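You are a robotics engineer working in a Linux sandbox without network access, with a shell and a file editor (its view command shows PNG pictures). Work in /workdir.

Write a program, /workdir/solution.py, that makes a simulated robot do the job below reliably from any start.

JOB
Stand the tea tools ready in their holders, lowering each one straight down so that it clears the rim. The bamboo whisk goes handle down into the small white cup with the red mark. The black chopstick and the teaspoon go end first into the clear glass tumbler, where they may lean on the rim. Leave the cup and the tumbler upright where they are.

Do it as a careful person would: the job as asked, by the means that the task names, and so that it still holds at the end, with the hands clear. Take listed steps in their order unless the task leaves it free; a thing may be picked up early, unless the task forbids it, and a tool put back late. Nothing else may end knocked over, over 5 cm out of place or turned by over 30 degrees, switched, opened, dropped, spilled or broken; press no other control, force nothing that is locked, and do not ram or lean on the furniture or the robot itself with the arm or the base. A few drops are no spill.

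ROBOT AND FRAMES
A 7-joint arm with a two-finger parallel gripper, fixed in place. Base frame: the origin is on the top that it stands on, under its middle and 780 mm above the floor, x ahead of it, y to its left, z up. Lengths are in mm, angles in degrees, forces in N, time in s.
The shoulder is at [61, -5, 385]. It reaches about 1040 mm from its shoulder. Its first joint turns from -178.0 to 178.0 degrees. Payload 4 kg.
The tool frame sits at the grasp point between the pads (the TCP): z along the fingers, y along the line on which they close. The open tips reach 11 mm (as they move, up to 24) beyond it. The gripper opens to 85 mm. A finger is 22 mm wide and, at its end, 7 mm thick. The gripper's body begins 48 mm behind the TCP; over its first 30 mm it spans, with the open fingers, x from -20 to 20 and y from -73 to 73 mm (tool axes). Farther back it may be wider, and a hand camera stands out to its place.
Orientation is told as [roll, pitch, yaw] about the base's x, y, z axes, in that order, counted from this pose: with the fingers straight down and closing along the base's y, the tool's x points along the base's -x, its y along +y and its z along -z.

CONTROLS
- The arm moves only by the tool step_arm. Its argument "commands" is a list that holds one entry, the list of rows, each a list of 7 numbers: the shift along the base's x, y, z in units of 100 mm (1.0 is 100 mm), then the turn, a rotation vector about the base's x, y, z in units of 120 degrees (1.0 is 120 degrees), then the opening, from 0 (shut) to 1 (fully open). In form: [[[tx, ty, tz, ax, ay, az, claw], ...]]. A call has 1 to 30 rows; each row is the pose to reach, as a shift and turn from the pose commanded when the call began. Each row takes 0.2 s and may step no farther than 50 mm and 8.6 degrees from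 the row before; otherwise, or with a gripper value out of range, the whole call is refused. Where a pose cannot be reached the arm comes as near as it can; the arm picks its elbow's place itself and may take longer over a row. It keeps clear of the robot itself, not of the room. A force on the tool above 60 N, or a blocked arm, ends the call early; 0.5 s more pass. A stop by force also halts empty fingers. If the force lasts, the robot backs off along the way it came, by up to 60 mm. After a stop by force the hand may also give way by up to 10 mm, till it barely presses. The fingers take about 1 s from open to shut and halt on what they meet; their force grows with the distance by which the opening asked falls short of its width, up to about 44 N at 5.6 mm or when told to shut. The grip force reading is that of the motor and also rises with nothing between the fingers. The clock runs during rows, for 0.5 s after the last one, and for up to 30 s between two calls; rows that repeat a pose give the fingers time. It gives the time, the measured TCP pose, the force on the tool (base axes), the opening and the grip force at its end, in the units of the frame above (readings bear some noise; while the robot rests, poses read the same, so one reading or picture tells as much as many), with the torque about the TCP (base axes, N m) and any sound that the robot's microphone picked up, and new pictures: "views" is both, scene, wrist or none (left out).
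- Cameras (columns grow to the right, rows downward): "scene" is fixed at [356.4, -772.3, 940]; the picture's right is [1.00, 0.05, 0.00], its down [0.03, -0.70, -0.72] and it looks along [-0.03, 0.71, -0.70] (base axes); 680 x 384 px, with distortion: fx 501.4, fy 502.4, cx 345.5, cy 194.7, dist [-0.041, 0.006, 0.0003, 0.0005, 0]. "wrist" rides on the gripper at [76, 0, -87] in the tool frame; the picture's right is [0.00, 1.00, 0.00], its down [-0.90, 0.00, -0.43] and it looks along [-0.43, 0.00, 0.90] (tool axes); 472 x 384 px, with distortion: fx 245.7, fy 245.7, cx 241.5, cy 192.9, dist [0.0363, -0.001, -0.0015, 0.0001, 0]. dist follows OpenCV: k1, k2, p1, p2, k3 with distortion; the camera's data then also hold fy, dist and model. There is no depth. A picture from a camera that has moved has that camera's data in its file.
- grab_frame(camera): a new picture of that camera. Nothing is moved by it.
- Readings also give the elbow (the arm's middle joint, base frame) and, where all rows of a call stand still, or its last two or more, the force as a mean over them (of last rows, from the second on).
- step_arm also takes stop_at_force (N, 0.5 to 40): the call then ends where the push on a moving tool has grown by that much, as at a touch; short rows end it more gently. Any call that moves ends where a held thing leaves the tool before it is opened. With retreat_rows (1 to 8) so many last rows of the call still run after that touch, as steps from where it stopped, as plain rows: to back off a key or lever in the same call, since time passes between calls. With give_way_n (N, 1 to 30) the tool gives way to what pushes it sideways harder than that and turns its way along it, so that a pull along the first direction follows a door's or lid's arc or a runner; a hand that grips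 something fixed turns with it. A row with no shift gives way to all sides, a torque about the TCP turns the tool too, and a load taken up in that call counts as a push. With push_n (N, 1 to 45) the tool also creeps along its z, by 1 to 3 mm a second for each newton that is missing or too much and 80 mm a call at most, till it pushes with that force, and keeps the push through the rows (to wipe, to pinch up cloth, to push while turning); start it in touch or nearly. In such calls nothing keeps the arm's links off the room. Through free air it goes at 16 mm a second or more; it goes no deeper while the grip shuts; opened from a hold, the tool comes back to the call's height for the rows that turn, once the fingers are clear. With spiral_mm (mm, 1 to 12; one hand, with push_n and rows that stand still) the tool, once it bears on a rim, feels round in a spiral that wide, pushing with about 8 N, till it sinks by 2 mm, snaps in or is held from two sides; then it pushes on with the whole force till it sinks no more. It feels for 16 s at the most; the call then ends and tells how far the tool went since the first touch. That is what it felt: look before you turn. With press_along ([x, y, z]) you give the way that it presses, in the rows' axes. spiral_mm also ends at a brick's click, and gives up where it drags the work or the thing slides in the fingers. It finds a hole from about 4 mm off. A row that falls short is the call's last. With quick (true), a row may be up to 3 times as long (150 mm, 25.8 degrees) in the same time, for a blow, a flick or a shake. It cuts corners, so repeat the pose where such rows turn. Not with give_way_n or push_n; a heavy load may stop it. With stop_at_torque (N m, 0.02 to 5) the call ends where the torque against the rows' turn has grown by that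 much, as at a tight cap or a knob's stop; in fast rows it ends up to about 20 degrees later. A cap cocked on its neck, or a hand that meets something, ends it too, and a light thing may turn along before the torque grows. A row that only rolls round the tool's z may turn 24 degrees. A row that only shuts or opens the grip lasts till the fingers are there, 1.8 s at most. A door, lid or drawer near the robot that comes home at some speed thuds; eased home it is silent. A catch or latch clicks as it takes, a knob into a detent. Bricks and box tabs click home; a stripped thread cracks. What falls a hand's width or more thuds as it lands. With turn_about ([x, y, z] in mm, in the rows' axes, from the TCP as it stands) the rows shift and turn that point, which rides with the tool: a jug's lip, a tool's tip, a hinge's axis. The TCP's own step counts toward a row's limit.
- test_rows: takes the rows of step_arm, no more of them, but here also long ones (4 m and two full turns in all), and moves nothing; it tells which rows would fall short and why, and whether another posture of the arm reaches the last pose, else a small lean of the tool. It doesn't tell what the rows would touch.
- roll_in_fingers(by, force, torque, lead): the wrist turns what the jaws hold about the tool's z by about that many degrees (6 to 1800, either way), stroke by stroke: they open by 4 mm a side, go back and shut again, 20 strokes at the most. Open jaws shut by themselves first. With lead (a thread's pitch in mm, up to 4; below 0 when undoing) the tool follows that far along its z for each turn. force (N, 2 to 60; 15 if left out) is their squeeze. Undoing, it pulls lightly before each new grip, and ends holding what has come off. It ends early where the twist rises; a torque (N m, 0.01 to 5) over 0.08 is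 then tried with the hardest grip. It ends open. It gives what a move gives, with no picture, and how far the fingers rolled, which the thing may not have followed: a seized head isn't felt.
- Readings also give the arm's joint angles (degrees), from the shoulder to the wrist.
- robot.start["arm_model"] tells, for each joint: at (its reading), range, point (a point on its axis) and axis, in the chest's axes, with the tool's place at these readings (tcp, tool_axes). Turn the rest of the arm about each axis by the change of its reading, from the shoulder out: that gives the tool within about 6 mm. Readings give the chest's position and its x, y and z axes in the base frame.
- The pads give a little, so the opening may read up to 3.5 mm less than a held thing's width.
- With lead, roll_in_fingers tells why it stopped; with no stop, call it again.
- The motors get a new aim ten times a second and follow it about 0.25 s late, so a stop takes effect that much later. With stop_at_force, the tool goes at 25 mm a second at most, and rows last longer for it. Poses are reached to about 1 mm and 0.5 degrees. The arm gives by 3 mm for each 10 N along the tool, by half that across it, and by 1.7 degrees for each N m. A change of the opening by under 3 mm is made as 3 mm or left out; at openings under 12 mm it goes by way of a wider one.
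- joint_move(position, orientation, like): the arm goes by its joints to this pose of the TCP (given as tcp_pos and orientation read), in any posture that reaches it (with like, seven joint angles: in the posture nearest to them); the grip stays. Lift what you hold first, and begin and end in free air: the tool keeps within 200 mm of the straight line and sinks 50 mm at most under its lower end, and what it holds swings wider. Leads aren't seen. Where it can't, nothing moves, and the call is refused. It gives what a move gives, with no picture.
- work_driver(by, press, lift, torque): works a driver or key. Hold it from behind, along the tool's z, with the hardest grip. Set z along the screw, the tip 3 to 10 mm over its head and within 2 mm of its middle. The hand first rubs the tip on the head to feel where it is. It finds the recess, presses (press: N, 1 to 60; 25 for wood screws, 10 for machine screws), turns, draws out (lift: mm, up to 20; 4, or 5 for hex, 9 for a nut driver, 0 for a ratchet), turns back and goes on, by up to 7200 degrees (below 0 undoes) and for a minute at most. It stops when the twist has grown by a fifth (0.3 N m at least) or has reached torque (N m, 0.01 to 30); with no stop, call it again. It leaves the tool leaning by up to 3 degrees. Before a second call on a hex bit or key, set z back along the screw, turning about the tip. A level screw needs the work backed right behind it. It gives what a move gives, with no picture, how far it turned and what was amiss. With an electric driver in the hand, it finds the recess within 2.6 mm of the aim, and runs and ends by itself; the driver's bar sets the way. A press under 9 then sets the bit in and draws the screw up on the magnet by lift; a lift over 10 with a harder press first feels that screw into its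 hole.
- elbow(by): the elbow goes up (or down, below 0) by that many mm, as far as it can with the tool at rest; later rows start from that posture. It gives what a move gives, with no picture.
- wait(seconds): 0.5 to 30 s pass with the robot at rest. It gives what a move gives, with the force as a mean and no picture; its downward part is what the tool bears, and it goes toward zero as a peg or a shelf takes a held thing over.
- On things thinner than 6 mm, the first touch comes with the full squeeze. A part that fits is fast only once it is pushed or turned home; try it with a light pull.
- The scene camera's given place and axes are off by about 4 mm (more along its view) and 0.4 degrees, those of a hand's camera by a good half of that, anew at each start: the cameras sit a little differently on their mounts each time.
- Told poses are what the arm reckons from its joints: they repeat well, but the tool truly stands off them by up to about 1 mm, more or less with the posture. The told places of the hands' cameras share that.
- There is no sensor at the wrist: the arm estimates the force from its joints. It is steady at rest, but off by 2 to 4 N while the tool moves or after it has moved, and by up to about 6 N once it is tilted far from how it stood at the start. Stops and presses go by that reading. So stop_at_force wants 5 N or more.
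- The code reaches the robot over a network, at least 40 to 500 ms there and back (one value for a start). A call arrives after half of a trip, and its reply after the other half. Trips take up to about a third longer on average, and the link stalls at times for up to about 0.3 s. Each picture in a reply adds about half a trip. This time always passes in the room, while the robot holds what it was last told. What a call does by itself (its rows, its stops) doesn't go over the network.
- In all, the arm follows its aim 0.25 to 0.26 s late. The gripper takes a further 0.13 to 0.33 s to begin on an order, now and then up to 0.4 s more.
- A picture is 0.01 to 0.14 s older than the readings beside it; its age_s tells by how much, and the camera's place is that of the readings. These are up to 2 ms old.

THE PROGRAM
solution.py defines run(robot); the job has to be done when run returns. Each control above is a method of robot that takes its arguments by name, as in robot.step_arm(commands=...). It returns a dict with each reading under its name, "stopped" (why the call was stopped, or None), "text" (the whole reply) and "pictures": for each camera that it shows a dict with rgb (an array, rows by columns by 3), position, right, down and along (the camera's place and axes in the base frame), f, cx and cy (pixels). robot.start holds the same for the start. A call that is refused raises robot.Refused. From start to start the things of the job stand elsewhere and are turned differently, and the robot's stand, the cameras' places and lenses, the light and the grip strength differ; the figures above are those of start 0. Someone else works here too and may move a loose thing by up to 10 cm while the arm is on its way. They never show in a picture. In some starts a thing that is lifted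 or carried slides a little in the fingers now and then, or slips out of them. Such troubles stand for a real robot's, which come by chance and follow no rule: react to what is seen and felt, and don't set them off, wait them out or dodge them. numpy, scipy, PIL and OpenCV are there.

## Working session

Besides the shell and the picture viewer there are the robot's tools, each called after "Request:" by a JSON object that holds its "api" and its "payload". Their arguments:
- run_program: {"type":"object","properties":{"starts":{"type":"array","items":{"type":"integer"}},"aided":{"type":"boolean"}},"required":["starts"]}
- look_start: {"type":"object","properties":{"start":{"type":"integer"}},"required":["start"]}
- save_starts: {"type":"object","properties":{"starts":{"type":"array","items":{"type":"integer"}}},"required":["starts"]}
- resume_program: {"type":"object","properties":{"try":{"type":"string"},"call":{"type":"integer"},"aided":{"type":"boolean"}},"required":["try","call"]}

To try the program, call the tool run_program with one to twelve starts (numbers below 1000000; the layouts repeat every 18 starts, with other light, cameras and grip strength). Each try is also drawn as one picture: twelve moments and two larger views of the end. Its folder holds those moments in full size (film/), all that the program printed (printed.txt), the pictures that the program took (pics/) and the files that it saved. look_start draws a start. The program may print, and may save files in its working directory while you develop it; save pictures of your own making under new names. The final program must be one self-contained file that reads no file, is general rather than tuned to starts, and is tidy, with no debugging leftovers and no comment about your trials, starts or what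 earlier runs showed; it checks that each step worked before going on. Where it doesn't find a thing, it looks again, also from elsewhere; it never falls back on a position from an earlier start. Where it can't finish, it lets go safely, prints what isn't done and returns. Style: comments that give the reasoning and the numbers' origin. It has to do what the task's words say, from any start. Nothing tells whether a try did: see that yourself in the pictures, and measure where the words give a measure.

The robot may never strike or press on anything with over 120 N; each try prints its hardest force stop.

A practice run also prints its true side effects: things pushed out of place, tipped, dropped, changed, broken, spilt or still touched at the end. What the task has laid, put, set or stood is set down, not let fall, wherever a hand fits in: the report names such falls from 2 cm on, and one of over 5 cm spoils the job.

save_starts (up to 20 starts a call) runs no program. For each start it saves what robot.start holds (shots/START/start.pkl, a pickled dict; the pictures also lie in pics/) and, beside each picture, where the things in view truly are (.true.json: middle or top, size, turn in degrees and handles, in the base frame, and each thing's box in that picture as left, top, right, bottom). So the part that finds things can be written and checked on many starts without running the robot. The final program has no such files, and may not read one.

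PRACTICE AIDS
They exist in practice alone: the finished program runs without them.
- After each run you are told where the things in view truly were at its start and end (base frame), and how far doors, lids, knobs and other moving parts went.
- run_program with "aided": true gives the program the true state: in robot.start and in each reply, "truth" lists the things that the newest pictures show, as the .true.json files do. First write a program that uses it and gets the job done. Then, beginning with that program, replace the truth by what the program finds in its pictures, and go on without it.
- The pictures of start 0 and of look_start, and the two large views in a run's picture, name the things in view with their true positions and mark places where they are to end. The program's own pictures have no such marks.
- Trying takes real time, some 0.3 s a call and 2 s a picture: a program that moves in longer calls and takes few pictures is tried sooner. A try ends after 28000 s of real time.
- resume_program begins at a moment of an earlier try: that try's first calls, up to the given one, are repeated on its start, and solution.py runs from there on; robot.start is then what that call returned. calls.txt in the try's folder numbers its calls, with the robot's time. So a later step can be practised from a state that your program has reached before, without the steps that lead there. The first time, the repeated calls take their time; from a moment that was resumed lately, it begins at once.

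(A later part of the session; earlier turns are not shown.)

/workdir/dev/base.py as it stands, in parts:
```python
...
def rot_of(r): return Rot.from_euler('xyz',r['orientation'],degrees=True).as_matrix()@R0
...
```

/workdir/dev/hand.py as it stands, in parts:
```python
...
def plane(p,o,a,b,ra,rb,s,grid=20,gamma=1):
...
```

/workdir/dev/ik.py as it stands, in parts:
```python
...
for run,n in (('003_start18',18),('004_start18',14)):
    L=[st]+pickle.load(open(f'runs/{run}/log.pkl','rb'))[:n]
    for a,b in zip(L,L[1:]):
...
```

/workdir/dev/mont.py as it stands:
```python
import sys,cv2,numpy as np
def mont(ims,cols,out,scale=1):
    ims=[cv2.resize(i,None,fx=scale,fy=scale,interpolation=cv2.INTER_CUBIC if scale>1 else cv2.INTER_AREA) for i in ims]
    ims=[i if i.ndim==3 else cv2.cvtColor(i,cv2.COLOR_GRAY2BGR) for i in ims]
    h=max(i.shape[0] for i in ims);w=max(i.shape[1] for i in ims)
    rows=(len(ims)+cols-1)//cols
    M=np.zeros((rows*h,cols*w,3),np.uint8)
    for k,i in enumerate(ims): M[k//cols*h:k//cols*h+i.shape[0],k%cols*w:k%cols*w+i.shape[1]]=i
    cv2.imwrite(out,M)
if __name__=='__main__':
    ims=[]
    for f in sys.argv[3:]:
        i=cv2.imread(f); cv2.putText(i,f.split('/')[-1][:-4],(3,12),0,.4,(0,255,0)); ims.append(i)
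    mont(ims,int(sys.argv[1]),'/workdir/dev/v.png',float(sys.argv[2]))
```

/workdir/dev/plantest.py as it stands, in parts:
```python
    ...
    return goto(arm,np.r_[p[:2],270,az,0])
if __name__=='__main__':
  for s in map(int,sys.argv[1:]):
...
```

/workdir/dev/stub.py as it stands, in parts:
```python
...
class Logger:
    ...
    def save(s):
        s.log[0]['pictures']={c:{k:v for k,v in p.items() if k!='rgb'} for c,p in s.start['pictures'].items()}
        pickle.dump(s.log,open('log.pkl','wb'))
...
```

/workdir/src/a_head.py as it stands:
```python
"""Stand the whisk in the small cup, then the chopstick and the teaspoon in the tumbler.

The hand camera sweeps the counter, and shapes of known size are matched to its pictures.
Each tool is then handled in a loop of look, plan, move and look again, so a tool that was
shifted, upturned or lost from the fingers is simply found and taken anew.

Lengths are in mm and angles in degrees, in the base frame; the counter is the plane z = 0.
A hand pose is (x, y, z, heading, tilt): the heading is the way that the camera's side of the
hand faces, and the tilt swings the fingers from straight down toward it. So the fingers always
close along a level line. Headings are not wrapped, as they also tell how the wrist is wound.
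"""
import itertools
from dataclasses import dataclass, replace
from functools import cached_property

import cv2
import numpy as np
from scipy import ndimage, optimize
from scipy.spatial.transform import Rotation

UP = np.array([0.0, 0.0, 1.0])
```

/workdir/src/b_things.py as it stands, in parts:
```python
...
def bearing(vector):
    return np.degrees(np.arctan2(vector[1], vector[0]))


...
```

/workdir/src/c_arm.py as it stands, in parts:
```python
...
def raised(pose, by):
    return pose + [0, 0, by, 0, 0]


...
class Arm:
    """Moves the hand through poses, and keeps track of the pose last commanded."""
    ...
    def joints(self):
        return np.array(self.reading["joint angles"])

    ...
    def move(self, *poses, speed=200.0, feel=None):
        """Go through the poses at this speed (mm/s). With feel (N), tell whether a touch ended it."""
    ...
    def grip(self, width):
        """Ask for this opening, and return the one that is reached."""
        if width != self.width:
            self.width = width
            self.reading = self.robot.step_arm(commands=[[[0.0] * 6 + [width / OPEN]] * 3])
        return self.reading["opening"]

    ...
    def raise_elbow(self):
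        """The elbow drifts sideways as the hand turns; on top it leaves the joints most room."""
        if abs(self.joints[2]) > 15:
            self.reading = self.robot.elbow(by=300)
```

Request:
{"api": "run_program", "payload": {"starts": [20,21,22,26,31,32,33,35], "aided": true}}

```text
start 20: the program ran to its end; ended at 81 s after 64 calls; force stops 0; side effects: none; picture: runs/007_start20/film.png
truly, at the start (base frame, mm): bamboo whisk middle [512.0, 68.0, 54.0], turned 44.0 degrees; sake cup top [833.0, 115.0, 5.0], turned -12.0 degrees; teaspoon middle [458.0, -29.0, 7.0], turned 170.0 degrees; tumbler top [371.0, -125.0, 12.0], turned 153.0 degrees; chopstick middle [339.0, -28.0, 4.0], turned -135.0 degrees; steel mixing bowl middle [578.0, -266.0, 49.0], turned -135.0 degrees; tumbler middle [371.0, -125.0, 46.0], turned 153.0 degrees; small dish middle [633.0, -33.0, 12.0], turned -65.0 degrees; small dish middle [698.0, -96.0, 12.0], turned -135.0 degrees; plastic cup middle [574.0, 175.0, 146.0], turned -135.0 degrees; plastic cup middle [574.0, 175.0, 141.0], turned -135.0 degrees; plastic cup middle [574.0, 175.0, 136.0], turned -135.0 degrees; plastic cup middle [574.0, 175.0, 131.0], turned -135.0 degrees; plastic cup middle [574.0, 175.0, 126.0], turned -135.0 degrees; plastic glove middle [390.0, -473.0, 1.0], its own corners [[354.0, -334.0, 0.0], [237.0, -448.0, 1.0], [411.0, -614.0, 6.0], [544.0, -462.0, 6.0]], 100% lying open; plastic glove middle [383.0, -472.0, 0.0], its own corners [[289.0, -340.0, 0.0], [223.0, -484.0, 1.0], [421.0, -616.0, 0.0], [548.0, -442.0, 0.0]], 100% lying open
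truly, at the end (base frame, mm): bamboo whisk middle [512.0, 68.0, 54.0], turned 44.0 degrees; sake cup top [833.0, 115.0, 5.0], turned -12.0 degrees; teaspoon middle [458.0, -29.0, 7.0], turned 170.0 degrees; chopstick middle [339.0, -28.0, 4.0], turned -135.0 degrees; plastic cup middle [574.0, 175.0, 146.0], turned -135.0 degrees; plastic cup middle [574.0, 175.0, 141.0], turned -135.0 degrees; plastic cup middle [574.0, 175.0, 136.0], turned -135.0 degrees; plastic cup middle [574.0, 175.0, 131.0], turned -135.0 degrees; plastic cup middle [574.0, 175.0, 126.0], turned -135.0 degrees; plastic cup middle [574.0, 175.0, 121.0], turned -135.0 degrees; plastic cup middle [574.0, 175.0, 116.0], turned -135.0 degrees; plastic cup middle [574.0, 175.0, 111.0], turned -135.0 degrees; tea bowl middle [685.0, 69.0, 30.0], turned -135.0 degrees; plastic cup middle [574.0, 175.0, 106.0], turned -135.0 degrees; plastic cup middle [574.0, 175.0, 101.0], turned -135.0 degrees; plastic cup middle [574.0, 175.0, 96.0], turned -135.0 degrees

start 21: the program ran to its end; ended at 54 s after 62 calls; force stops 0; side effects: none; picture: runs/007_start21/film.png
truly, at the start (base frame, mm): bamboo whisk middle [497.0, 46.0, 54.0], turned 41.0 degrees; sake cup top [737.0, 274.0, 5.0], turned 154.0 degrees; teaspoon middle [474.0, -53.0, 7.0], turned 122.0 degrees; chopstick middle [368.0, 21.0, 4.0], turned -130.0 degrees; tumbler middle [401.0, -134.0, 46.0], turned -163.0 degrees; plastic glove middle [231.0, -205.0, 2.0], its own corners [[198.0, -88.0, 0.0], [88.0, -180.0, 0.0], [157.0, -305.0, 16.0], [351.0, -233.0, 10.0]], 100% lying open; plastic glove middle [230.0, -217.0, 0.0], its own corners [[176.0, -90.0, 0.0], [84.0, -204.0, 0.0], [162.0, -331.0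, 1.0], [365.0, -288.0, 0.0]], 100% lying open; plastic glove middle [419.0, -437.0, 0.0], its own corners [[324.0, -304.0, 0.0], [258.0, -449.0, 1.0], [456.0, -580.0, 0.0], [583.0, -407.0, 0.0]], 100% lying open; plastic glove middle [425.0, -438.0, 1.0], its own corners [[390.0, -299.0, 0.0], [272.0, -413.0, 1.0], [446.0, -579.0, 6.0], [580.0, -427.0, 6.0]], 100% lying open; steel mixing bowl middle [613.0, -231.0, 49.0], turned -135.0 degrees; kitchen scale middle [25.0, -421.0, 9.0], turned -132.0 degrees
truly, at the end (base frame, mm): bamboo whisk middle [497.0, 46.0, 54.0], turned 41.0 degrees; sake cup top [737.0, 274.0, 5.0], turned 154.0 degrees; teaspoon middle [474.0, -53.0, 7.0], turned 122.0 degrees; chopstick middle [368.0, 21.0, 4.0], turned -130.0 degrees; plastic cup middle [609.0, 210.0, 146.0], turned -135.0 degrees; plastic cup middle [609.0, 210.0, 141.0], turned -135.0 degrees; plastic cup middle [609.0, 210.0, 136.0], turned -135.0 degrees; plastic cup middle [609.0, 210.0, 131.0], turned -135.0 degrees; plastic cup middle [609.0, 210.0, 126.0], turned -135.0 degrees; plastic cup middle [609.0, 210.0, 121.0], turned -135.0 degrees; plastic cup middle [609.0, 210.0, 116.0], turned -135.0 degrees; plastic cup middle [609.0, 210.0, 111.0], turned -135.0 degrees; plastic cup middle [609.0, 210.0, 106.0], turned -135.0 degrees; plastic cup middle [609.0, 210.0, 101.0], turned -135.0 degrees; plastic cup middle [609.0, 210.0, 96.0], turned -135.0 degrees; plastic cup middle [609.0, 210.0, 92.0], turned -135.0 degrees
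truly, parts that move: kettle lid turns from 0 (shut) to 82 (open) degrees: -0 at the start, -0 to -0 on the way, -0 at the end

start 22: the program ran to its end; ended at 80 s after 70 calls; force stops 0; side effects: none; picture: runs/007_start22/film.png
truly, at the start (base frame, mm): bamboo whisk middle [382.0, -269.0, 54.0], turned 6.0 degrees; sake cup top [669.0, -316.0, 5.0], turned -93.0 degrees; teaspoon middle [320.0, -400.0, 7.0], turned 180.0 degrees; chopstick middle [133.0, -211.0, 4.0], turned 78.0 degrees; plastic cup middle [529.0, -282.0, 146.0], turned 180.0 degrees; plastic cup middle [529.0, -282.0, 141.0], turned 180.0 degrees; plastic cup middle [529.0, -282.0, 136.0], turned 180.0 degrees; plastic cup middle [529.0, -282.0, 131.0], turned 180.0 degrees; plastic cup middle [529.0, -282.0, 126.0], turned 180.0 degrees; plastic cup middle [529.0, -282.0, 121.0], turned 180.0 degrees; plastic cup middle [529.0, -282.0, 116.0], turned 180.0 degrees; plastic cup middle [529.0, -282.0, 111.0], turned 180.0 degrees; plastic cup middle [529.0, -282.0, 106.0], turned 180.0 degrees; plastic cup middle [529.0, -282.0, 101.0], turned 180.0 degrees; plastic cup middle [529.0, -282.0, 96.0], turned 180.0 degrees; plastic cup middle [529.0, -282.0, 92.0], turned 180.0 degrees
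truly, at the end (base frame, mm): bamboo whisk middle [382.0, -269.0, 54.0], turned 6.0 degrees; sake cup top [669.0, -316.0, 5.0], turned -93.0 degrees; teaspoon middle [320.0, -400.0, 7.0], turned 180.0 degrees; chopstick middle [133.0, -211.0, 4.0], turned 78.0 degrees; plastic cup middle [529.0, -282.0, 146.0], turned 180.0 degrees; plastic cup middle [529.0, -282.0, 141.0], turned 180.0 degrees; plastic cup middle [529.0, -282.0, 136.0], turned 180.0 degrees; plastic cup middle [529.0, -282.0, 131.0], turned 180.0 degrees; plastic cup middle [529.0, -282.0, 126.0], turned 180.0 degrees; plastic cup middle [529.0, -282.0, 121.0], turned 180.0 degrees; plastic cup middle [529.0, -282.0, 116.0], turned 180.0 degrees; plastic cup middle [529.0, -282.0, 111.0], turned 180.0 degrees; plastic cup middle [529.0, -282.0, 106.0], turned 180.0 degrees; plastic cup middle [529.0, -282.0, 101.0], turned 180.0 degrees; plastic cup middle [529.0, -282.0, 96.0], turned 180.0 degrees; plastic cup middle [529.0, -282.0, 92.0], turned 180.0 degrees

start 26: the program ran to its end; ended at 59 s after 64 calls; force stops 0; side effects: none; picture: runs/007_start26/film.png
truly, at the start (base frame, mm): bamboo whisk middle [499.0, 101.0, 54.0], turned 94.0 degrees; sake cup top [700.0, 256.0, 5.0], turned 24.0 degrees; teaspoon middle [509.0, -56.0, 7.0], turned -135.0 degrees; tumbler top [368.0, -168.0, 12.0], turned 64.0 degrees; chopstick middle [325.0, -6.0, 4.0], turned 38.0 degrees; steel mixing bowl middle [578.0, -266.0, 49.0], turned -135.0 degrees; tumbler middle [368.0, -168.0, 46.0], turned 64.0 degrees; plastic glove middle [390.0, -473.0, 1.0], its own corners [[354.0, -334.0, 0.0], [237.0, -448.0, 1.0], [411.0, -614.0, 6.0], [544.0, -462.0, 6.0]],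 100% lying open; plastic glove middle [383.0, -472.0, 0.0], its own corners [[289.0, -340.0, 0.0], [223.0, -484.0, 1.0], [421.0, -616.0, 0.0], [548.0, -442.0, 0.0]], 100% lying open; small dish middle [633.0, -33.0, 12.0], turned -65.0 degrees; small dish middle [698.0, -96.0, 12.0], turned -135.0 degrees; plastic glove middle [196.0, -241.0, 2.0], its own corners [[163.0, -123.0, 0.0], [53.0, -215.0, 0.0], [122.0, -340.0, 16.0], [316.0, -269.0, 10.0]], 100% lying open; plastic glove middle [195.0, -252.0, 0.0], its own corners [[141.0, -126.0, 0.0], [49.0, -239.0, 0.0], [126.0, -366.0, 1.0], [329.0, -324.0, 0.0]], 100% lying open; tea bowl middle [685.0, 69.0, 30.0], turned -135.0 degrees
truly, at the end (base frame, mm): bamboo whisk middle [499.0, 101.0, 54.0], turned 94.0 degrees; sake cup top [700.0, 256.0, 5.0], turned 24.0 degrees; teaspoon middle [509.0, -56.0, 7.0], turned -135.0 degrees; chopstick middle [325.0, -6.0, 4.0], turned 38.0 degrees; plastic cup middle [574.0, 175.0, 146.0], turned -135.0 degrees; plastic cup middle [574.0, 175.0, 141.0], turned -135.0 degrees; plastic cup middle [574.0, 175.0, 136.0], turned -135.0 degrees; plastic cup middle [574.0, 175.0, 131.0], turned -135.0 degrees; plastic cup middle [574.0, 175.0, 126.0], turned -135.0 degrees; plastic cup middle [574.0, 175.0, 121.0], turned -135.0 degrees; plastic cup middle [574.0, 175.0, 116.0], turned -135.0 degrees; plastic cup middle [574.0, 175.0, 111.0], turned -135.0 degrees; plastic cup middle [574.0, 175.0, 106.0], turned -135.0 degrees; plastic cup middle [574.0, 175.0, 101.0], turned -135.0 degrees; plastic cup middle [574.0, 175.0, 96.0], turned -135.0 degrees; plastic cup middle [574.0, 175.0, 92.0], turned -135.0 degrees

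start 31: the program ran to its end; ended at 55 s after 66 calls; force stops 0; side effects: none; picture: runs/007_start31/film.png
truly, at the start (base frame, mm): bamboo whisk middle [673.0, 214.0, 54.0], turned 53.0 degrees; sake cup top [746.0, 419.0, 5.0], turned -32.0 degrees; teaspoon middle [583.0, 185.0, 7.0], turned 155.0 degrees; chopstick middle [424.0, 33.0, 4.0], turned -45.0 degrees; tumbler middle [470.0, 109.0, 46.0], turned -7.0 degrees; plastic cup middle [715.0, 317.0, 146.0], turned -135.0 degrees; plastic cup middle [715.0, 317.0, 141.0], turned -135.0 degrees; plastic cup middle [715.0, 317.0, 136.0], turned -135.0 degrees; plastic cup middle [715.0, 317.0, 131.0], turned -135.0 degrees; plastic cup middle [715.0, 317.0, 126.0], turned -135.0 degrees; plastic cup middle [715.0, 317.0, 121.0], turned -135.0 degrees; plastic cup middle [715.0, 317.0, 116.0], turned -135.0 degrees; plastic cup middle [715.0, 317.0, 111.0], turned -135.0 degrees; plastic cup middle [715.0, 317.0, 106.0], turned -135.0 degrees; plastic cup middle [715.0, 317.0, 101.0], turned -135.0 degrees; plastic cup middle [715.0, 317.0, 96.0], turned -135.0 degrees
truly, at the end (base frame, mm): bamboo whisk middle [673.0, 214.0, 54.0], turned 53.0 degrees; sake cup top [746.0, 419.0, 5.0], turned -32.0 degrees; teaspoon middle [583.0, 185.0, 7.0], turned 155.0 degrees; tumbler top [469.0, 109.0, 12.0], turned -7.0 degrees; chopstick middle [424.0, 33.0, 4.0], turned -45.0 degrees; plastic cup middle [715.0, 317.0, 146.0], turned -135.0 degrees; plastic cup middle [715.0, 317.0, 141.0], turned -135.0 degrees; plastic cup middle [715.0, 317.0, 136.0], turned -135.0 degrees; plastic cup middle [715.0, 317.0, 131.0], turned -135.0 degrees; plastic cup middle [715.0, 317.0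, 126.0], turned -135.0 degrees; plastic cup middle [715.0, 317.0, 121.0], turned -135.0 degrees; plastic cup middle [715.0, 317.0, 116.0], turned -135.0 degrees; plastic cup middle [715.0, 317.0, 111.0], turned -135.0 degrees; plastic cup middle [715.0, 317.0, 106.0], turned -135.0 degrees; plastic cup middle [715.0, 317.0, 101.0], turned -135.0 degrees; plastic cup middle [715.0, 317.0, 96.0], turned -135.0 degrees
truly, parts that move: kettle switch turns from 0 (shut) to 14 (open) degrees: 0 at the start, 0 to 0 on the way, 0 at the end; kettle lid turns from 0 (shut) to 82 (open) degrees: -0 at the start, -0 to -0 on the way, -0 at the end; kitchen scale tare button slides from 0 (shut) to 2 (open) mm: -0 at the start, -0 to -0 on the way, -0 at the end

start 32: the program ran to its end; ended at 61 s after 69 calls; force stops 0; side effects: none; picture: runs/007_start32/film.png
truly, at the start (base frame, mm): bamboo whisk middle [499.0, 81.0, 54.0], turned -126.0 degrees; sake cup top [672.0, 269.0, 5.0], turned 163.0 degrees; teaspoon middle [474.0, -23.0, 7.0], turned -66.0 degrees; chopstick middle [339.0, -28.0, 4.0], turned -135.0 degrees; plastic cup middle [574.0, 175.0, 146.0], turned -135.0 degrees; plastic cup middle [574.0, 175.0, 141.0], turned -135.0 degrees; plastic cup middle [574.0, 175.0, 136.0], turned -135.0 degrees; plastic cup middle [574.0, 175.0, 131.0], turned -135.0 degrees; plastic cup middle [574.0, 175.0, 126.0], turned -135.0 degrees; plastic cup middle [574.0, 175.0, 121.0], turned -135.0 degrees; plastic cup middle [574.0, 175.0, 116.0], turned -135.0 degrees; plastic cup middle [574.0, 175.0, 111.0], turned -135.0 degrees; plastic cup middle [574.0, 175.0, 106.0], turned -135.0 degrees; plastic cup middle [574.0, 175.0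, 101.0], turned -135.0 degrees; plastic cup middle [574.0, 175.0, 96.0], turned -135.0 degrees; plastic cup middle [574.0, 175.0, 92.0], turned -135.0 degrees
truly, at the end (base frame, mm): bamboo whisk middle [499.0, 81.0, 54.0], turned -126.0 degrees; sake cup top [672.0, 269.0, 5.0], turned 163.0 degrees; teaspoon middle [474.0, -23.0, 7.0], turned -66.0 degrees; tumbler top [390.0, -153.0, 12.0], turned -132.0 degrees; chopstick middle [339.0, -28.0, 4.0], turned -135.0 degrees; plastic cup middle [574.0, 175.0, 146.0], turned -135.0 degrees; plastic cup middle [574.0, 175.0, 141.0], turned -135.0 degrees; plastic cup middle [574.0, 175.0, 136.0], turned -135.0 degrees; plastic cup middle [574.0, 175.0, 131.0], turned -135.0 degrees; plastic cup middle [574.0, 175.0, 126.0], turned -135.0 degrees; plastic cup middle [574.0, 175.0, 121.0], turned -135.0 degrees; plastic cup middle [574.0, 175.0, 116.0], turned -135.0 degrees; plastic cup middle [574.0, 175.0, 111.0], turned -135.0 degrees; plastic cup middle [574.0, 175.0, 106.0], turned -135.0 degrees; plastic cup middle [574.0, 175.0, 101.0], turned -135.0 degrees; plastic cup middle [574.0, 175.0, 96.0], turned -135.0 degrees
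truly, parts that move: kettle lid turns from 0 (shut) to 82 (open) degrees: -0 at the start, -0 to -0 on the way, -0 at the end

start 33: the program ran to its end; ended at 62 s after 70 calls; force stops 0; side effects: none; picture: runs/007_start33/film.png
truly, at the start (base frame, mm): bamboo whisk middle [441.0, -27.0, 54.0], turned 1.0 degrees; sake cup top [692.0, 253.0, 5.0], turned -119.0 degrees; teaspoon middle [509.0, -56.0, 7.0], turned -135.0 degrees; chopstick middle [339.0, -28.0, 4.0], turned -135.0 degrees; plastic cup middle [574.0, 175.0, 146.0], turned -135.0 degrees; plastic cup middle [574.0, 175.0, 141.0], turned -135.0 degrees; plastic cup middle [574.0, 175.0, 136.0], turned -135.0 degrees; plastic cup middle [574.0, 175.0, 131.0], turned -135.0 degrees; plastic cup middle [574.0, 175.0, 126.0], turned -135.0 degrees; plastic cup middle [574.0, 175.0, 121.0], turned -135.0 degrees; plastic cup middle [574.0, 175.0, 116.0], turned -135.0 degrees; plastic cup middle [574.0, 175.0, 111.0], turned -135.0 degrees; plastic cup middle [574.0, 175.0, 106.0], turned -135.0 degrees; plastic cup middle [574.0, 175.0, 101.0], turned -135.0 degrees; plastic cup middle [574.0, 175.0, 96.0], turned -135.0 degrees; plastic cup middle [574.0, 175.0, 92.0], turned -135.0 degrees
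truly, at the end (base frame, mm): bamboo whisk middle [441.0, -27.0, 54.0], turned 1.0 degrees; sake cup top [692.0, 253.0, 5.0], turned -119.0 degrees; teaspoon middle [509.0, -56.0, 7.0], turned -135.0 degrees; tumbler top [362.0, -105.0, 12.0], turned -107.0 degrees; chopstick middle [339.0, -28.0, 4.0], turned -135.0 degrees; plastic cup middle [574.0, 175.0, 146.0], turned -135.0 degrees; plastic cup middle [574.0, 175.0, 141.0], turned -135.0 degrees; plastic cup middle [574.0, 175.0, 136.0], turned -135.0 degrees; plastic cup middle [574.0, 175.0, 131.0], turned -135.0 degrees; plastic cup middle [574.0, 175.0, 126.0], turned -135.0 degrees; plastic cup middle [574.0, 175.0, 121.0], turned -135.0 degrees; plastic cup middle [574.0, 175.0, 116.0], turned -135.0 degrees; plastic cup middle [574.0, 175.0, 111.0], turned -135.0 degrees; plastic cup middle [574.0, 175.0, 106.0], turned -135.0 degrees; plastic cup middle [574.0, 175.0, 101.0], turned -135.0 degrees; plastic cup middle [574.0, 175.0, 96.0], turned -135.0 degrees
truly, parts that move: kettle lid turns from 0 (shut) to 82 (open) degrees: -0 at the start, -0 to -0 on the way, -0 at the end

start 35: the program ran to its end; ended at 62 s after 68 calls; force stops 0; side effects: none; picture: runs/007_start35/film.png
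truly, at the start (base frame, mm): bamboo whisk middle [510.0, 39.0, 54.0], turned 21.0 degrees; sake cup top [667.0, 348.0, 5.0], turned -36.0 degrees; teaspoon middle [544.0, -21.0, 7.0], turned -135.0 degrees; chopstick middle [375.0, 7.0, 4.0], turned -135.0 degrees; steel mixing bowl middle [613.0, -231.0, 49.0], turned -135.0 degrees; tumbler middle [375.0, -119.0, 46.0], turned 154.0 degrees; small dish middle [669.0, 3.0, 12.0], turned -65.0 degrees; small dish middle [734.0, -61.0, 12.0], turned -135.0 degrees; plastic glove middle [231.0, -205.0, 2.0], its own corners [[198.0, -88.0, 0.0], [88.0, -180.0, 0.0], [157.0, -305.0, 16.0], [351.0, -233.0, 10.0]], 100% lying open; plastic glove middle [419.0, -437.0, 0.0], its own corners [[324.0, -304.0, 0.0], [258.0, -449.0, 1.0], [456.0, -580.0, 0.0], [583.0, -407.0, 0.0]], 100% lying open; plastic glove middle [425.0, -438.0, 1.0], its own corners [[390.0, -299.0, 0.0], [272.0, -413.0, 1.0], [446.0, -579.0, 6.0], [580.0, -427.0, 6.0]], 100% lying open; plastic cup middle [609.0, 210.0, 146.0], turned -135.0 degrees; plastic cup middle [609.0, 210.0, 141.0], turned -135.0 degrees; plastic cup middle [609.0, 210.0, 136.0], turned -135.0 degrees; plastic glove middle [230.0, -217.0, 0.0], its own corners [[176.0, -90.0, 0.0], [84.0, -204.0, 0.0], [162.0, -331.0, 1.0], [365.0, -288.0, 0.0]], 100% lying open; tea bowl middle [721.0, 105.0, 30.0], turned -135.0 degrees
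truly, at the end (base frame, mm): bamboo whisk middle [510.0, 39.0, 54.0], turned 21.0 degrees; sake cup top [667.0, 348.0, 5.0], turned -36.0 degrees; teaspoon middle [544.0, -21.0, 7.0], turned -135.0 degrees; chopstick middle [375.0, 7.0, 4.0], turned -135.0 degrees; plastic cup middle [609.0, 210.0, 146.0], turned -135.0 degrees; plastic cup middle [609.0, 210.0, 141.0], turned -135.0 degrees; plastic cup middle [609.0, 210.0, 136.0], turned -135.0 degrees; plastic cup middle [609.0, 210.0, 131.0], turned -135.0 degrees; plastic cup middle [609.0, 210.0, 126.0], turned -135.0 degrees; plastic cup middle [609.0, 210.0, 121.0], turned -135.0 degrees; plastic cup middle [609.0, 210.0, 116.0], turned -135.0 degrees; plastic cup middle [609.0, 210.0, 111.0], turned -135.0 degrees; plastic cup middle [609.0, 210.0, 106.0], turned -135.0 degrees; plastic cup middle [609.0, 210.0, 101.0], turned -135.0 degrees; plastic cup middle [609.0, 210.0, 96.0], turned -135.0 degrees; plastic cup middle [609.0, 210.0, 92.0], turned -135.0 degrees
truly, parts that move: kettle lid turns from 0 (shut) to 82 (open) degrees: -0 at the start, -0 to -0 on the way, -0 at the end; kettle switch turns from 0 (shut) to 14 (open) degrees: 0 at the start, 0 to 0 on the way, 0 at the end
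```

```bash
cd /workdir && cat > dev/load.py <<'EOF'
import pickle,glob,cv2,sys,os,numpy as np
def rundir(run):
    run=str(run)
    if '_' in run:
        a,b=run.split('_'); return f'/workdir/runs/{int(a):03d}_start{b}'
    return glob.glob(f'/workdir/runs/{int(run):03d}_*')[0]
def load(run):
    d=rundir(run)
    L=pickle.load(open(d+'/log.pkl','rb'))
    for cam in('wrist','scene'):
        fs=sorted(glob.glob(f'{d}/pics/*_{cam}.png'),key=lambda f:int(os.path.basename(f).split('_')[0]))
        es=[r for r in L if cam in r['pictures']]
        assert len(fs)>=len(es),(d,len(fs),len(es))
        for r,f in zip(es,fs[len(fs)-len(es):]): r['pictures'][cam]['file']=f
    for i,r in enumerate(L): r['i']=i
    return L
def pic(r,cam=None):
    cam=cam or list(r['pictures'])[0]
    p=dict(r['pictures'][cam]); p['rgb']=cv2.imread(p['file'])[:,:,::-1].copy(); return p
if __name__=='__main__':
    from mont import mont
    ims=[]
    for a in sys.argv[3:]:
        run,idx=a.split(':'); L=load(run)
        for i in idx.split(','):
            for r in ([L[int(i)]] if i.isdigit() else [r for r in L if r['pictures'] and r['tag'].startswith(i.replace('_',' '))]):
                im=pic(r)['rgb'][:,:,::-1].copy(); cv2.putText(im,f"{run}:{r['i']} {r['tag']}",(3,12),0,.4,(0,255,0)); ims.append(im if im.shape[1]<500 else cv2.resize(im,None,fx=472/680,fy=472/680))
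    mont(ims,int(sys.argv[1]),'/workdir/dev/v.png',float(sys.argv[2]))
EOF
cat > dev/layouts.py <<'EOF'
import sys,json,glob,pickle; sys.path.insert(0,'dev')
from load import *
T={}
def take(s,things):
    d=T.setdefault(s,{})
    for t in things:
        c=t.get('centre',t.get('top'))
        n={'sake cup':'small cup'}.get(t['name'],t['name'])
        if 'glove' in n: continue
        k=(n,round(c[0]/30),round(c[1]/30)) if n not in('plastic cup','tumbler','small cup','bamboo whisk','teaspoon','chopstick') else n
        d.setdefault(k,t)
for s in range(18):
    for c in('scene','wrist'): take(s,json.load(open(f'shots/{s}/pics/000_{c}.true.json'))['things'])
for d in sorted(glob.glob('runs/00[67]_*')):
    s=int(d.split('start')[1])
    for r in pickle.load(open(d+'/log.pkl','rb')): take(s%18,r.get('truth',[]))
pickle.dump(T,open('dev/layouts.pkl','wb'))
for s in T:
    g=lambda n:(lambda t:[*map(int,t.get('centre',t.get('top'))[:2])]+([int(t['yaw'])] if n in('teaspoon','chopstick') else []))(T[s][n]) if n in T[s] else None
    st=pickle.load(open(f'shots/{s}/start.pkl','rb'))
    print(s,*[f"{n.split()[-1][:4]} {g(n)}" for n in('plastic cup','tumbler','small cup','bamboo whisk','teaspoon','chopstick')],np.round(st['chest position']),np.round(st['chest axes'][0],2))
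seen=set()
for s in (2,8,14,15):
    for k,t in T[s].items():
        if isinstance(k,tuple) and k not in seen: seen.add(k); print(t['name'],t.get('centre',t.get('top')),t.get('size'))
EOF
python3 dev/layouts.py; python3 dev/load.py 5 0.68 7_20:survey,look 7_31:look_cup,look_whisk
```

```text
0 cup [609, 210] tumb None cup [485, 163] whis [510, 42] teas [544, -21, -135] chop [375, 7, -135] [  0.   0. 385.] [1. 0. 0.]
1 cup None tumb [370, -190] cup [450, 135] whis [508, 6] teas [460, -57, -37] chop [339, -28, -135] [  0.  -0. 385.] [1. 0. 0.]
2 cup [574, 175] tumb [371, -125] cup [833, 115] whis [512, 68] teas [458, -29, 170] chop [339, -28, -135] [  0.  -0. 385.] [1. 0. 0.]
3 cup [609, 210] tumb [401, -134] cup [738, 274] whis [497, 46] teas [474, -53, 122] chop [368, 21, -130] [  0.   0. 385.] [1. 0. 0.]
4 cup [529, -282] tumb [260, -286] cup [669, -316] whis [382, -269] teas [320, -400, -180] chop [133, -211, 78] [  0.   0. 385.] [1. 0. 0.]
5 cup None tumb [355, -155] cup [721, 217] whis [477, 96] teas [426, -112, -45] chop [342, -58, -135] [ -0.  -0. 385.] [1. 0. 0.]
6 cup None tumb [357, -155] cup [765, 174] whis [479, 9] teas [416, -73, -42] chop [337, -2, -142] [  0.  -0. 385.] [1. 0. 0.]
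7 cup [609, 210] tumb [392, -126] cup [649, 310] whis [526, 109] teas [544, -21, -135] chop [375, 7, -135] [  0.  -0. 385.] [1. 0. 0.]
8 cup [574, 175] tumb [368, -168] cup [700, 256] whis [499, 101] teas [509, -56, -135] chop [325, -6, 38] [  0.  -0. 385.] [1. 0. 0.]
9 cup [574, 175] tumb [405, -119] cup [740, 213] whis [491, 108] teas [502, -14, -122] chop [339, -28, -135] [ -0.   0. 385.] [1. 0. 0.]
10 cup [574, 175] tumb [393, -103] cup [667, 243] whis [502, 69] teas [529, -11, 44] chop [340, -9, -131] [  0.  -0. 385.] [1. 0. 0.]
11 cup None tumb [369, -154] cup [734, 195] whis [454, 99] teas [477, -41, -117] chop [310, -20, 55] [ -0.  -0. 385.] [1. 0. 0.]
12 cup [574, 175] tumb [407, -36] cup [670, 247] whis [518, 35] teas [473, -108, -122] chop [320, 5, -132] [  0.  -0. 385.] [1. 0. 0.]
13 cup [715, 317] tumb [470, 109] cup [746, 419] whis [673, 214] teas [583, 185, 155] chop [424, 33, -45] [ -0.   0. 385.] [1. 0. 0.]
14 cup [574, 175] tumb [390, -153] cup [672, 269] whis [499, 81] teas [474, -23, -66] chop [339, -28, -135] [  0.  -0. 385.] [1. 0. 0.]
15 cup [574, 175] tumb [362, -105] cup [692, 253] whis [441, -27] teas [509, -56, -135] chop [339, -28, -135] [ -0.  -0. 385.] [1. 0. 0.]
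16 cup [574, 175] tumb [350, -151] cup [640, 301] whis [503, 99] teas [451, -42, -24] chop [339, -28, -135] [  0.   0. 385.] [1. 0. 0.]
17 cup [609, 210] tumb [375, -119] cup [667, 348] whis [510, 39] teas [544, -21, -135] chop [375, 7, -135] [  0.  -0. 385.] [1. 0. 0.]
steel mixing bowl [578.0, -266.0, 49.0] [270.0, 270.0, 98.0]
small dish [633.0, -33.0, 12.0] [84.0, 82.0, 25.0]
small dish [698.0, -96.0, 12.0] [84.0, 82.0, 25.0]
kettle [153.0, -695.0, 114.0] [219.0, 156.0, 196.0]
kettle base [175.0, -673.0, 12.0] [179.0, 179.0, 23.0]
kitchen scale [-11.0, -456.0, 9.0] [170.0, 220.0, 18.0]
tea bowl [685.0, 69.0, 30.0] [120.0, 124.0, 59.0]
kettle lid [173.0, -676.0, 215.0] None
```

View /workdir/dev/v.png

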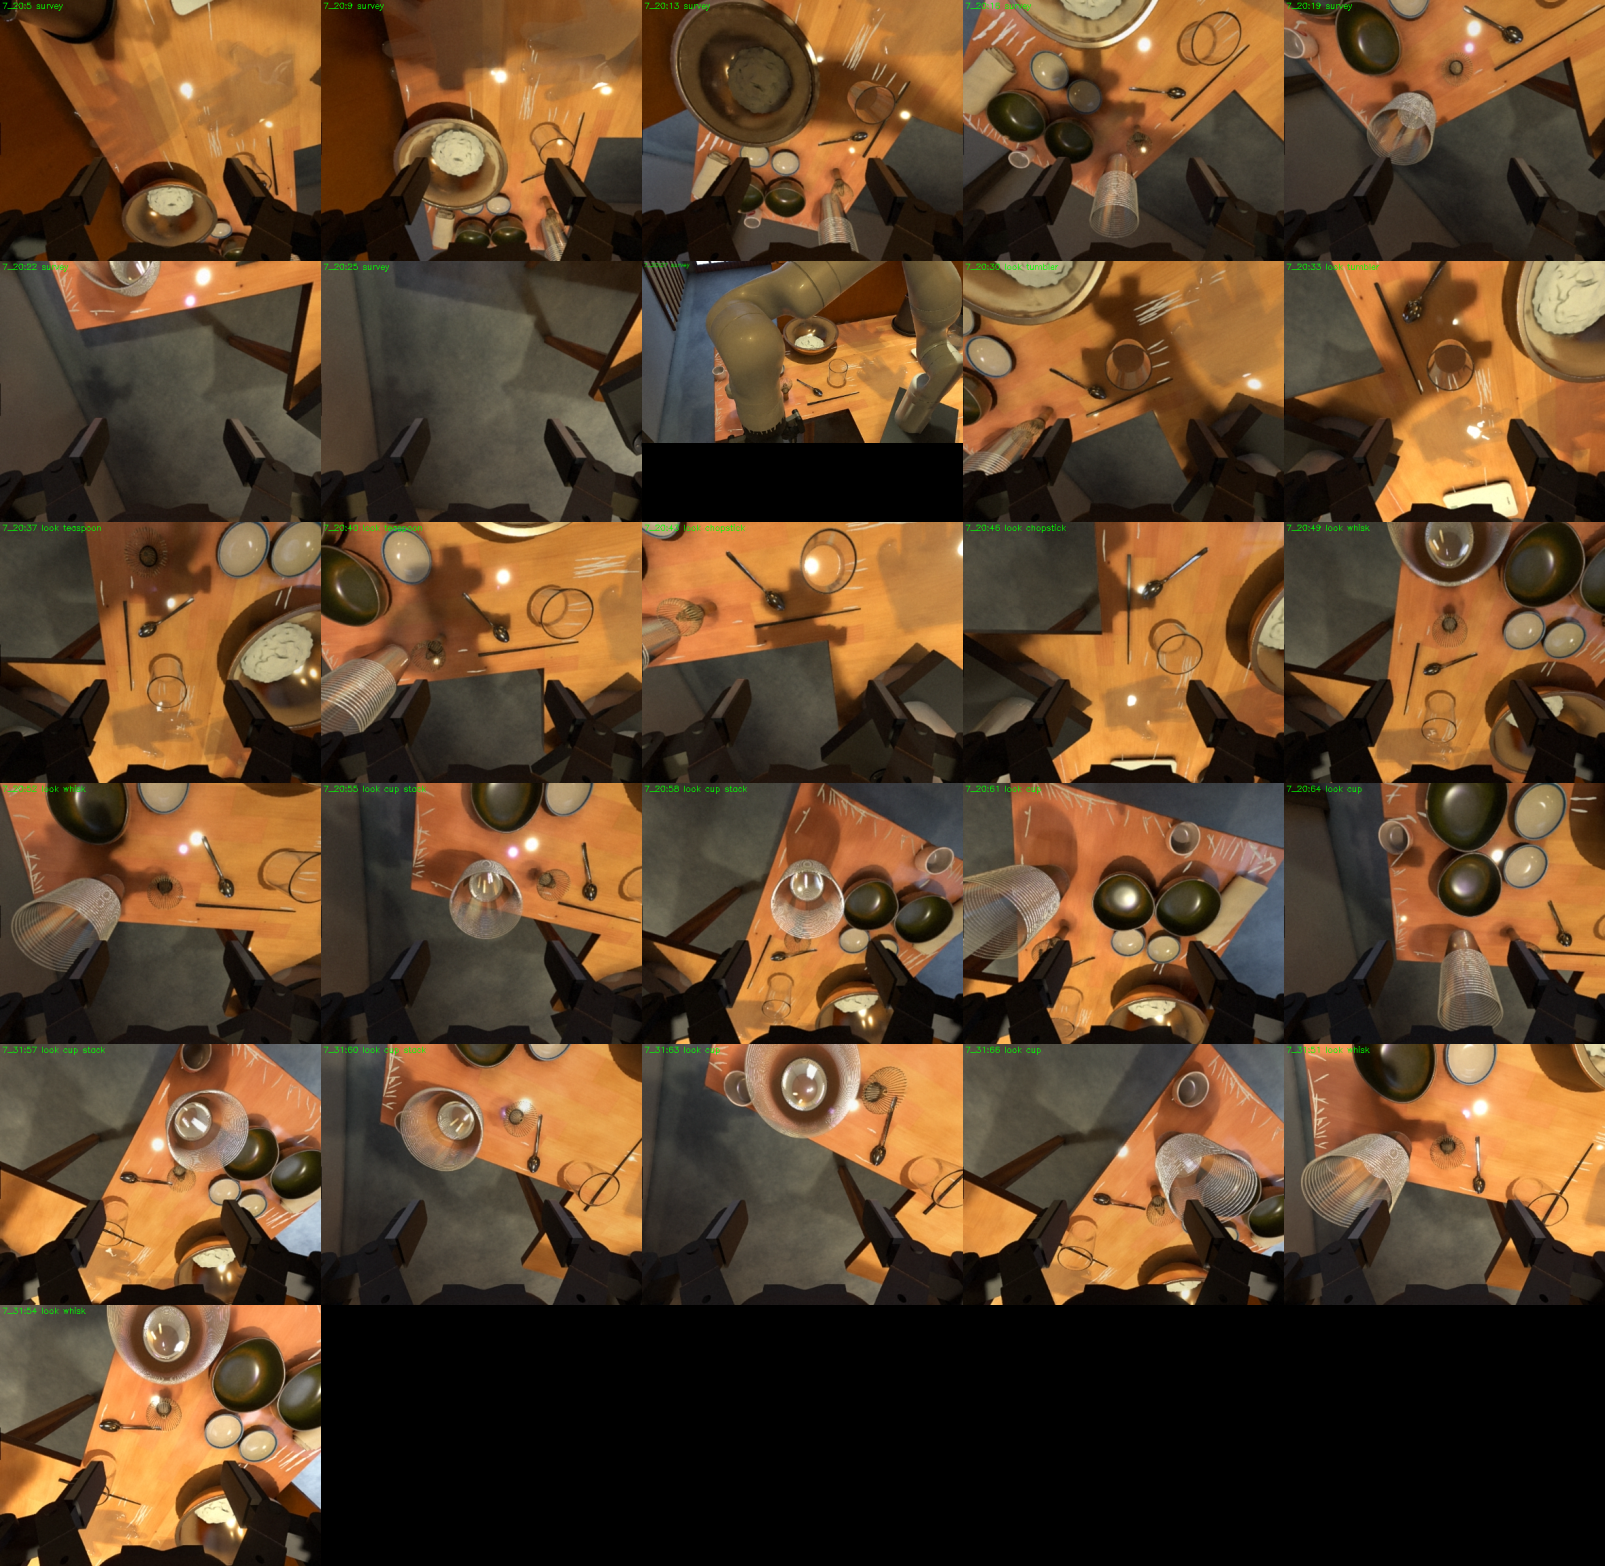

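```bash
cd /workdir && python3 dev/hand.py; python3 - <<'EOF'
import pickle,numpy as np,glob
for s in range(18):
    p=pickle.load(open(f'/workdir/shots/{s}/start.pkl','rb'))['pictures']['scene']; print(s,np.round(p['position']),np.round(p['along'],2),round(p['f']))
EOF
```

```text
[560.0, -272.0, 451.3] [-101.9, 76.0, -89.3, 126.2, 8.0, -25.2, 113.4] [-0.95008844 -0.11478568 -0.29005497]
[559.9, -271.8, 451.5] [-99.1, 92.3, -104.6, 126.1, -30.6, -30.2, 70.9] [-0.11151611  0.94957269 -0.29300436]
[559.8, -272.0, 451.4] [-99.1, 92.2, -104.5, 126.1, -30.6, -30.2, 70.9] [-0.11280007  0.94973174 -0.29199565]
[559.8, -272.0, 451.4] [-99.1, 92.2, -104.5, 126.1, -30.6, -30.2, 70.9] [-0.11280007  0.94973174 -0.29199565]
[559.8, -272.0, 451.3] [-99.1, 92.2, -104.5, 126.1, -30.6, -30.2, 70.9] [-0.11280007  0.94973174 -0.29199565]
0 [ 356. -772.  940.] [-0.03  0.71 -0.7 ] 501
1 [494. 536. 614.] [-0.23 -0.74 -0.63] 423
2 [1063. -150.  782.] [-0.62  0.23 -0.75] 401
3 [1058.    0.  766.] [-0.67  0.14 -0.73] 455
4 [924.  53. 712.] [-0.63 -0.35 -0.69] 451
5 [ 167. -517.  771.] [ 0.23  0.66 -0.71] 426
6 [ 983. -280.  768.] [-0.61  0.34 -0.72] 494
7 [219. 763. 596.] [ 0.28 -0.81 -0.52] 501
8 [ 462. -651.  647.] [-0.12  0.79 -0.61] 464
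9 [ 197. -406.  824.] [ 0.23  0.58 -0.78] 427
10 [524. 611. 760.] [-0.11 -0.65 -0.75] 426
11 [ 928. -503. 1116.] [-0.42  0.46 -0.78] 501
12 [ 294. -562.  639.] [ 0.09  0.78 -0.62] 424
13 [1050.  122.  826.] [-0.62  0.15 -0.77] 501
14 [ 363. -628.  618.] [-0.02  0.81 -0.58] 442
15 [ 671. -505.  700.] [-0.32  0.67 -0.67] 501
16 [507. 708. 700.] [-0.09 -0.73 -0.67] 405
17 [910. 149. 876.] [-0.57 -0.01 -0.82] 423
```

View /workdir/dev/v.png

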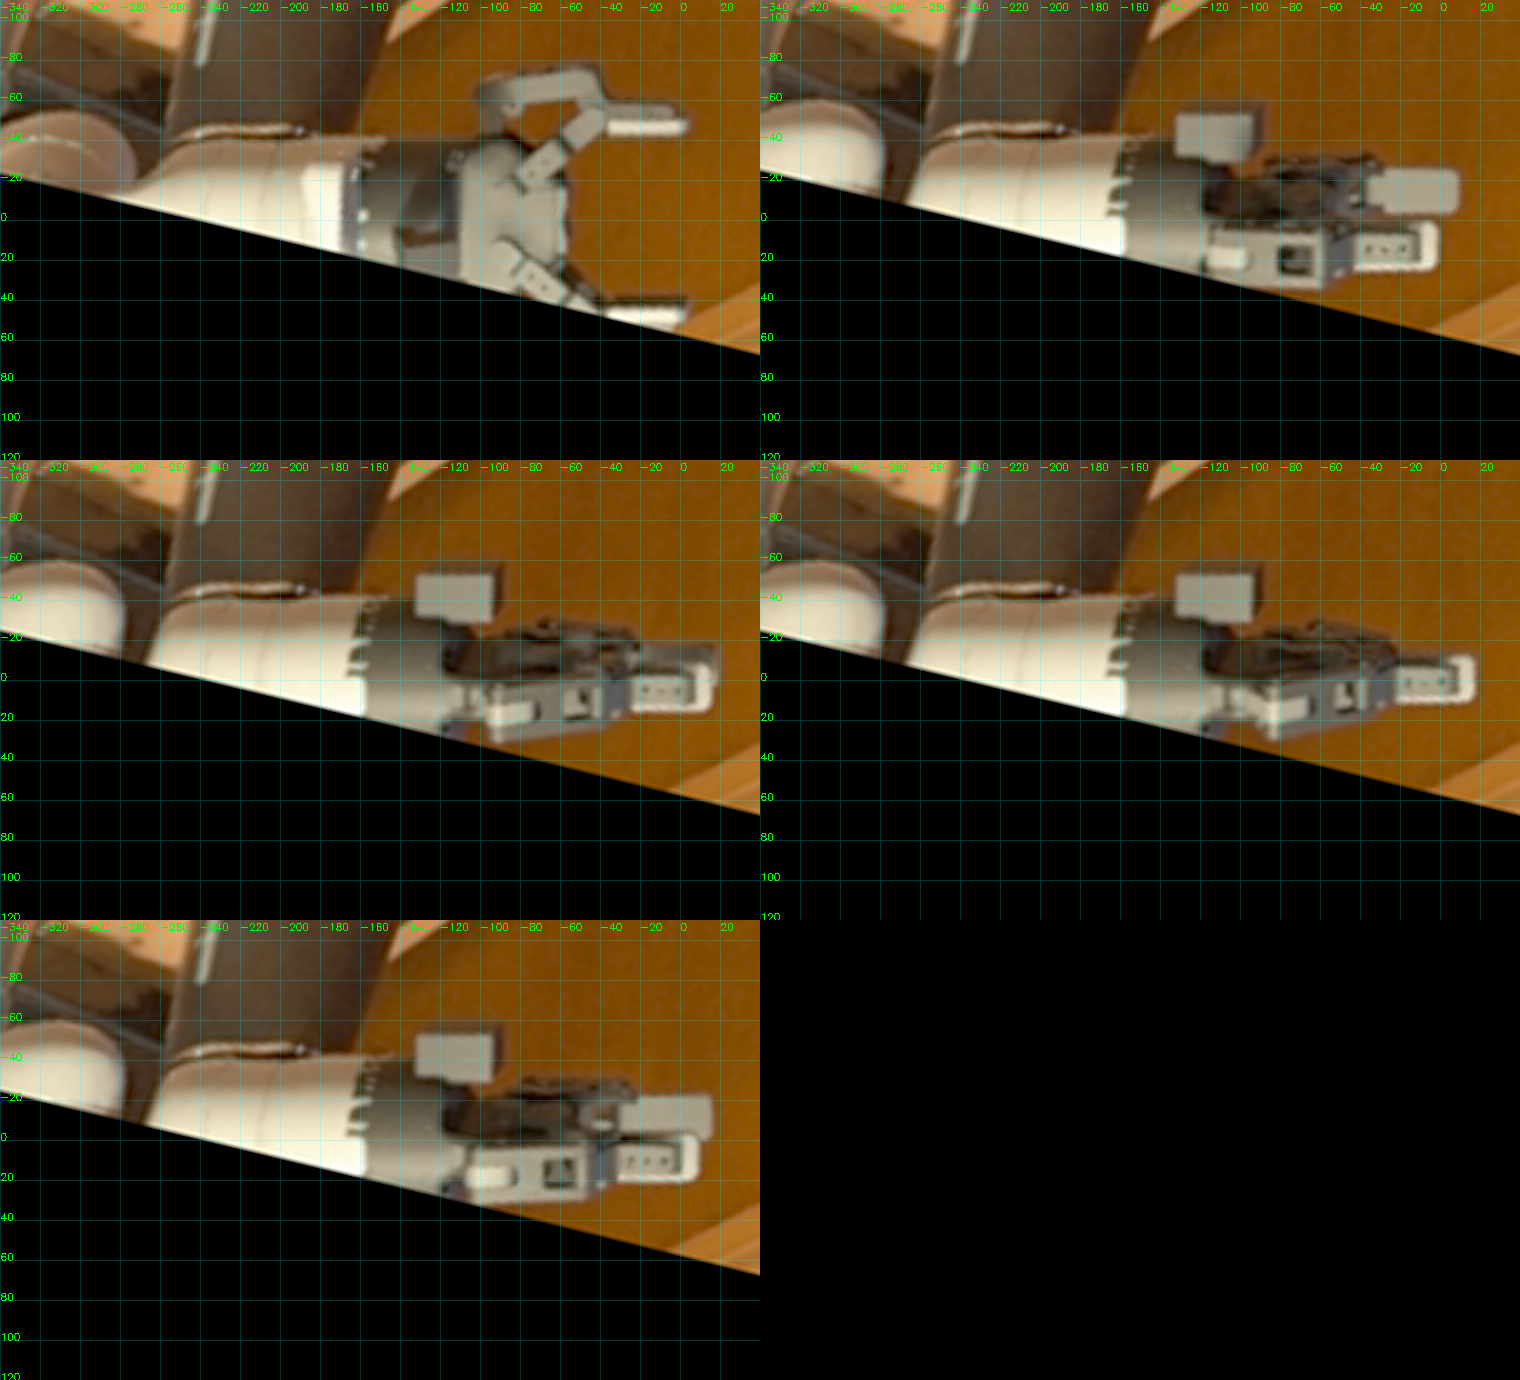

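```bash
cd /workdir && cat > dev/exp_hand.py <<'EOF'
def run(robot):
    robot=Logger(robot)
    try: job(robot)
    finally: robot.save()
def job(robot):
    arm=Arm(robot)
    p=robot.start['pictures']['scene']; c=np.array(p['position'])+470*np.array(p['along']); d=np.array(p['down'])
    h=bearing(d); t=np.degrees(np.arccos(-d[2]))
    arm.move(raised(arm.pose,330-arm.pose[2]))
    arm.move(np.r_[430,-100,330,-60,0]); arm.raise_elbow()
    arm.move(np.r_[c+100*d,h,t])
    for w in (85,66,45,26,16,0):
        arm.grip(w); robot.tag=f'w{w}'; robot.grab_frame(camera='scene'); robot.grab_frame(camera='wrist')
    z=arm.tool[:,2]; s=-np.sign(arm.joints[6])
    for s in (1,-1):
        rows=[[[0,0,0,*(z*s*a/120),0] for a in np.linspace(0,90,13)[1:]]]
        if 'would fall short' not in robot.test_rows(commands=rows): break
    robot.step_arm(commands=rows); robot.tag='side'; robot.grab_frame(camera='scene')
EOF
cat src/a_head.py src/b_things.py src/c_arm.py src/d_plan.py dev/stub.py dev/exp_hand.py > solution.py
```

```text
(no output)
```

Request:
{"api": "run_program", "payload": {"starts": [8], "aided": true}}

```text
start 8: the program ran to its end; ended at 27 s after 28 calls; force stops 0; side effects: none; picture: runs/008_start8/film.png
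truly, at the start (base frame, mm): bamboo whisk middle [499.0, 101.0, 54.0], turned 94.0 degrees; sake cup top [700.0, 256.0, 5.0], turned 24.0 degrees; teaspoon middle [509.0, -56.0, 7.0], turned -135.0 degrees; chopstick middle [325.0, -6.0, 4.0], turned 38.0 degrees; plastic cup middle [574.0, 175.0, 146.0], turned -135.0 degrees; plastic cup middle [574.0, 175.0, 141.0], turned -135.0 degrees; plastic cup middle [574.0, 175.0, 136.0], turned -135.0 degrees; plastic cup middle [574.0, 175.0, 131.0], turned -135.0 degrees; plastic cup middle [574.0, 175.0, 126.0], turned -135.0 degrees; plastic cup middle [574.0, 175.0, 121.0], turned -135.0 degrees; plastic cup middle [574.0, 175.0, 116.0], turned -135.0 degrees; plastic cup middle [574.0, 175.0, 111.0], turned -135.0 degrees; plastic cup middle [574.0, 175.0, 106.0], turned -135.0 degrees; plastic cup middle [574.0, 175.0, 101.0], turned -135.0 degrees; plastic cup middle [574.0, 175.0, 96.0], turned -135.0 degrees; plastic cup middle [574.0, 175.0, 92.0], turned -135.0 degrees
truly, at the end (base frame, mm): bamboo whisk middle [499.0, 101.0, 54.0], turned 94.0 degrees; sake cup top [700.0, 256.0, 5.0], turned 24.0 degrees; teaspoon middle [509.0, -56.0, 7.0], turned -135.0 degrees; chopstick middle [325.0, -6.0, 4.0], turned 38.0 degrees; steel mixing bowl middle [578.0, -266.0, 49.0], turned -135.0 degrees; tumbler middle [368.0, -168.0, 46.0], turned 64.0 degrees; plastic glove middle [383.0, -472.0, 0.0], its own corners [[289.0, -340.0, 0.0], [223.0, -484.0, 1.0], [421.0, -616.0, 0.0], [548.0, -442.0, 0.0]], 100% lying open; plastic glove middle [390.0, -473.0, 1.0], its own corners [[354.0, -334.0, 0.0], [237.0, -448.0, 1.0], [411.0, -614.0, 6.0], [544.0, -462.0, 6.0]], 100% lying open; plastic glove middle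 [196.0, -241.0, 2.0], its own corners [[163.0, -123.0, 0.0], [53.0, -215.0, 0.0], [122.0, -340.0, 16.0], [316.0, -269.0, 10.0]], 100% lying open; plastic glove middle [195.0, -252.0, 0.0], its own corners [[141.0, -126.0, 0.0], [49.0, -239.0, 0.0], [126.0, -366.0, 1.0], [329.0, -324.0, 0.0]], 100% lying open
```

```bash
cd /workdir && cat > dev/hand2.py <<'EOF'
import sys; sys.path.insert(0,'dev')
from hand import *
from load import *
L=load(8); ims=[]
for r in L[1:]:
    if 'scene' in r['pictures'] and r['tag']!='w45':
        R=rot_of(r); p=pic(r)
        b=R[:,0] if abs(R[:,0]@p['along'])<.5 else R[:,1]
        print(r['tag'],r['opening'],R.T@p['along'])
        ims.append(plane(p,np.array(r['tcp_pos']),R[:,2],b,(-230,40),(-90,110),2.6,grid=20,gamma=.5))
mont(ims,2,'dev/v.png')
EOF
python3 dev/hand2.py
```

```text
w85 85.1 [-1.00003867 -0.00218182  0.00532865]
w66 66.4 [-1.00004723 -0.00355796  0.00183602]
w26 26.3 [-1.00004723 -0.00355796  0.00183602]
w16 16.5 [-1.00004723 -0.00355796  0.00183602]
w0 0.0 [-1.00004723 -0.00355796  0.00183602]
side 0.0 [6.89409765e-03 1.00003148e+00 9.07008309e-05]
```

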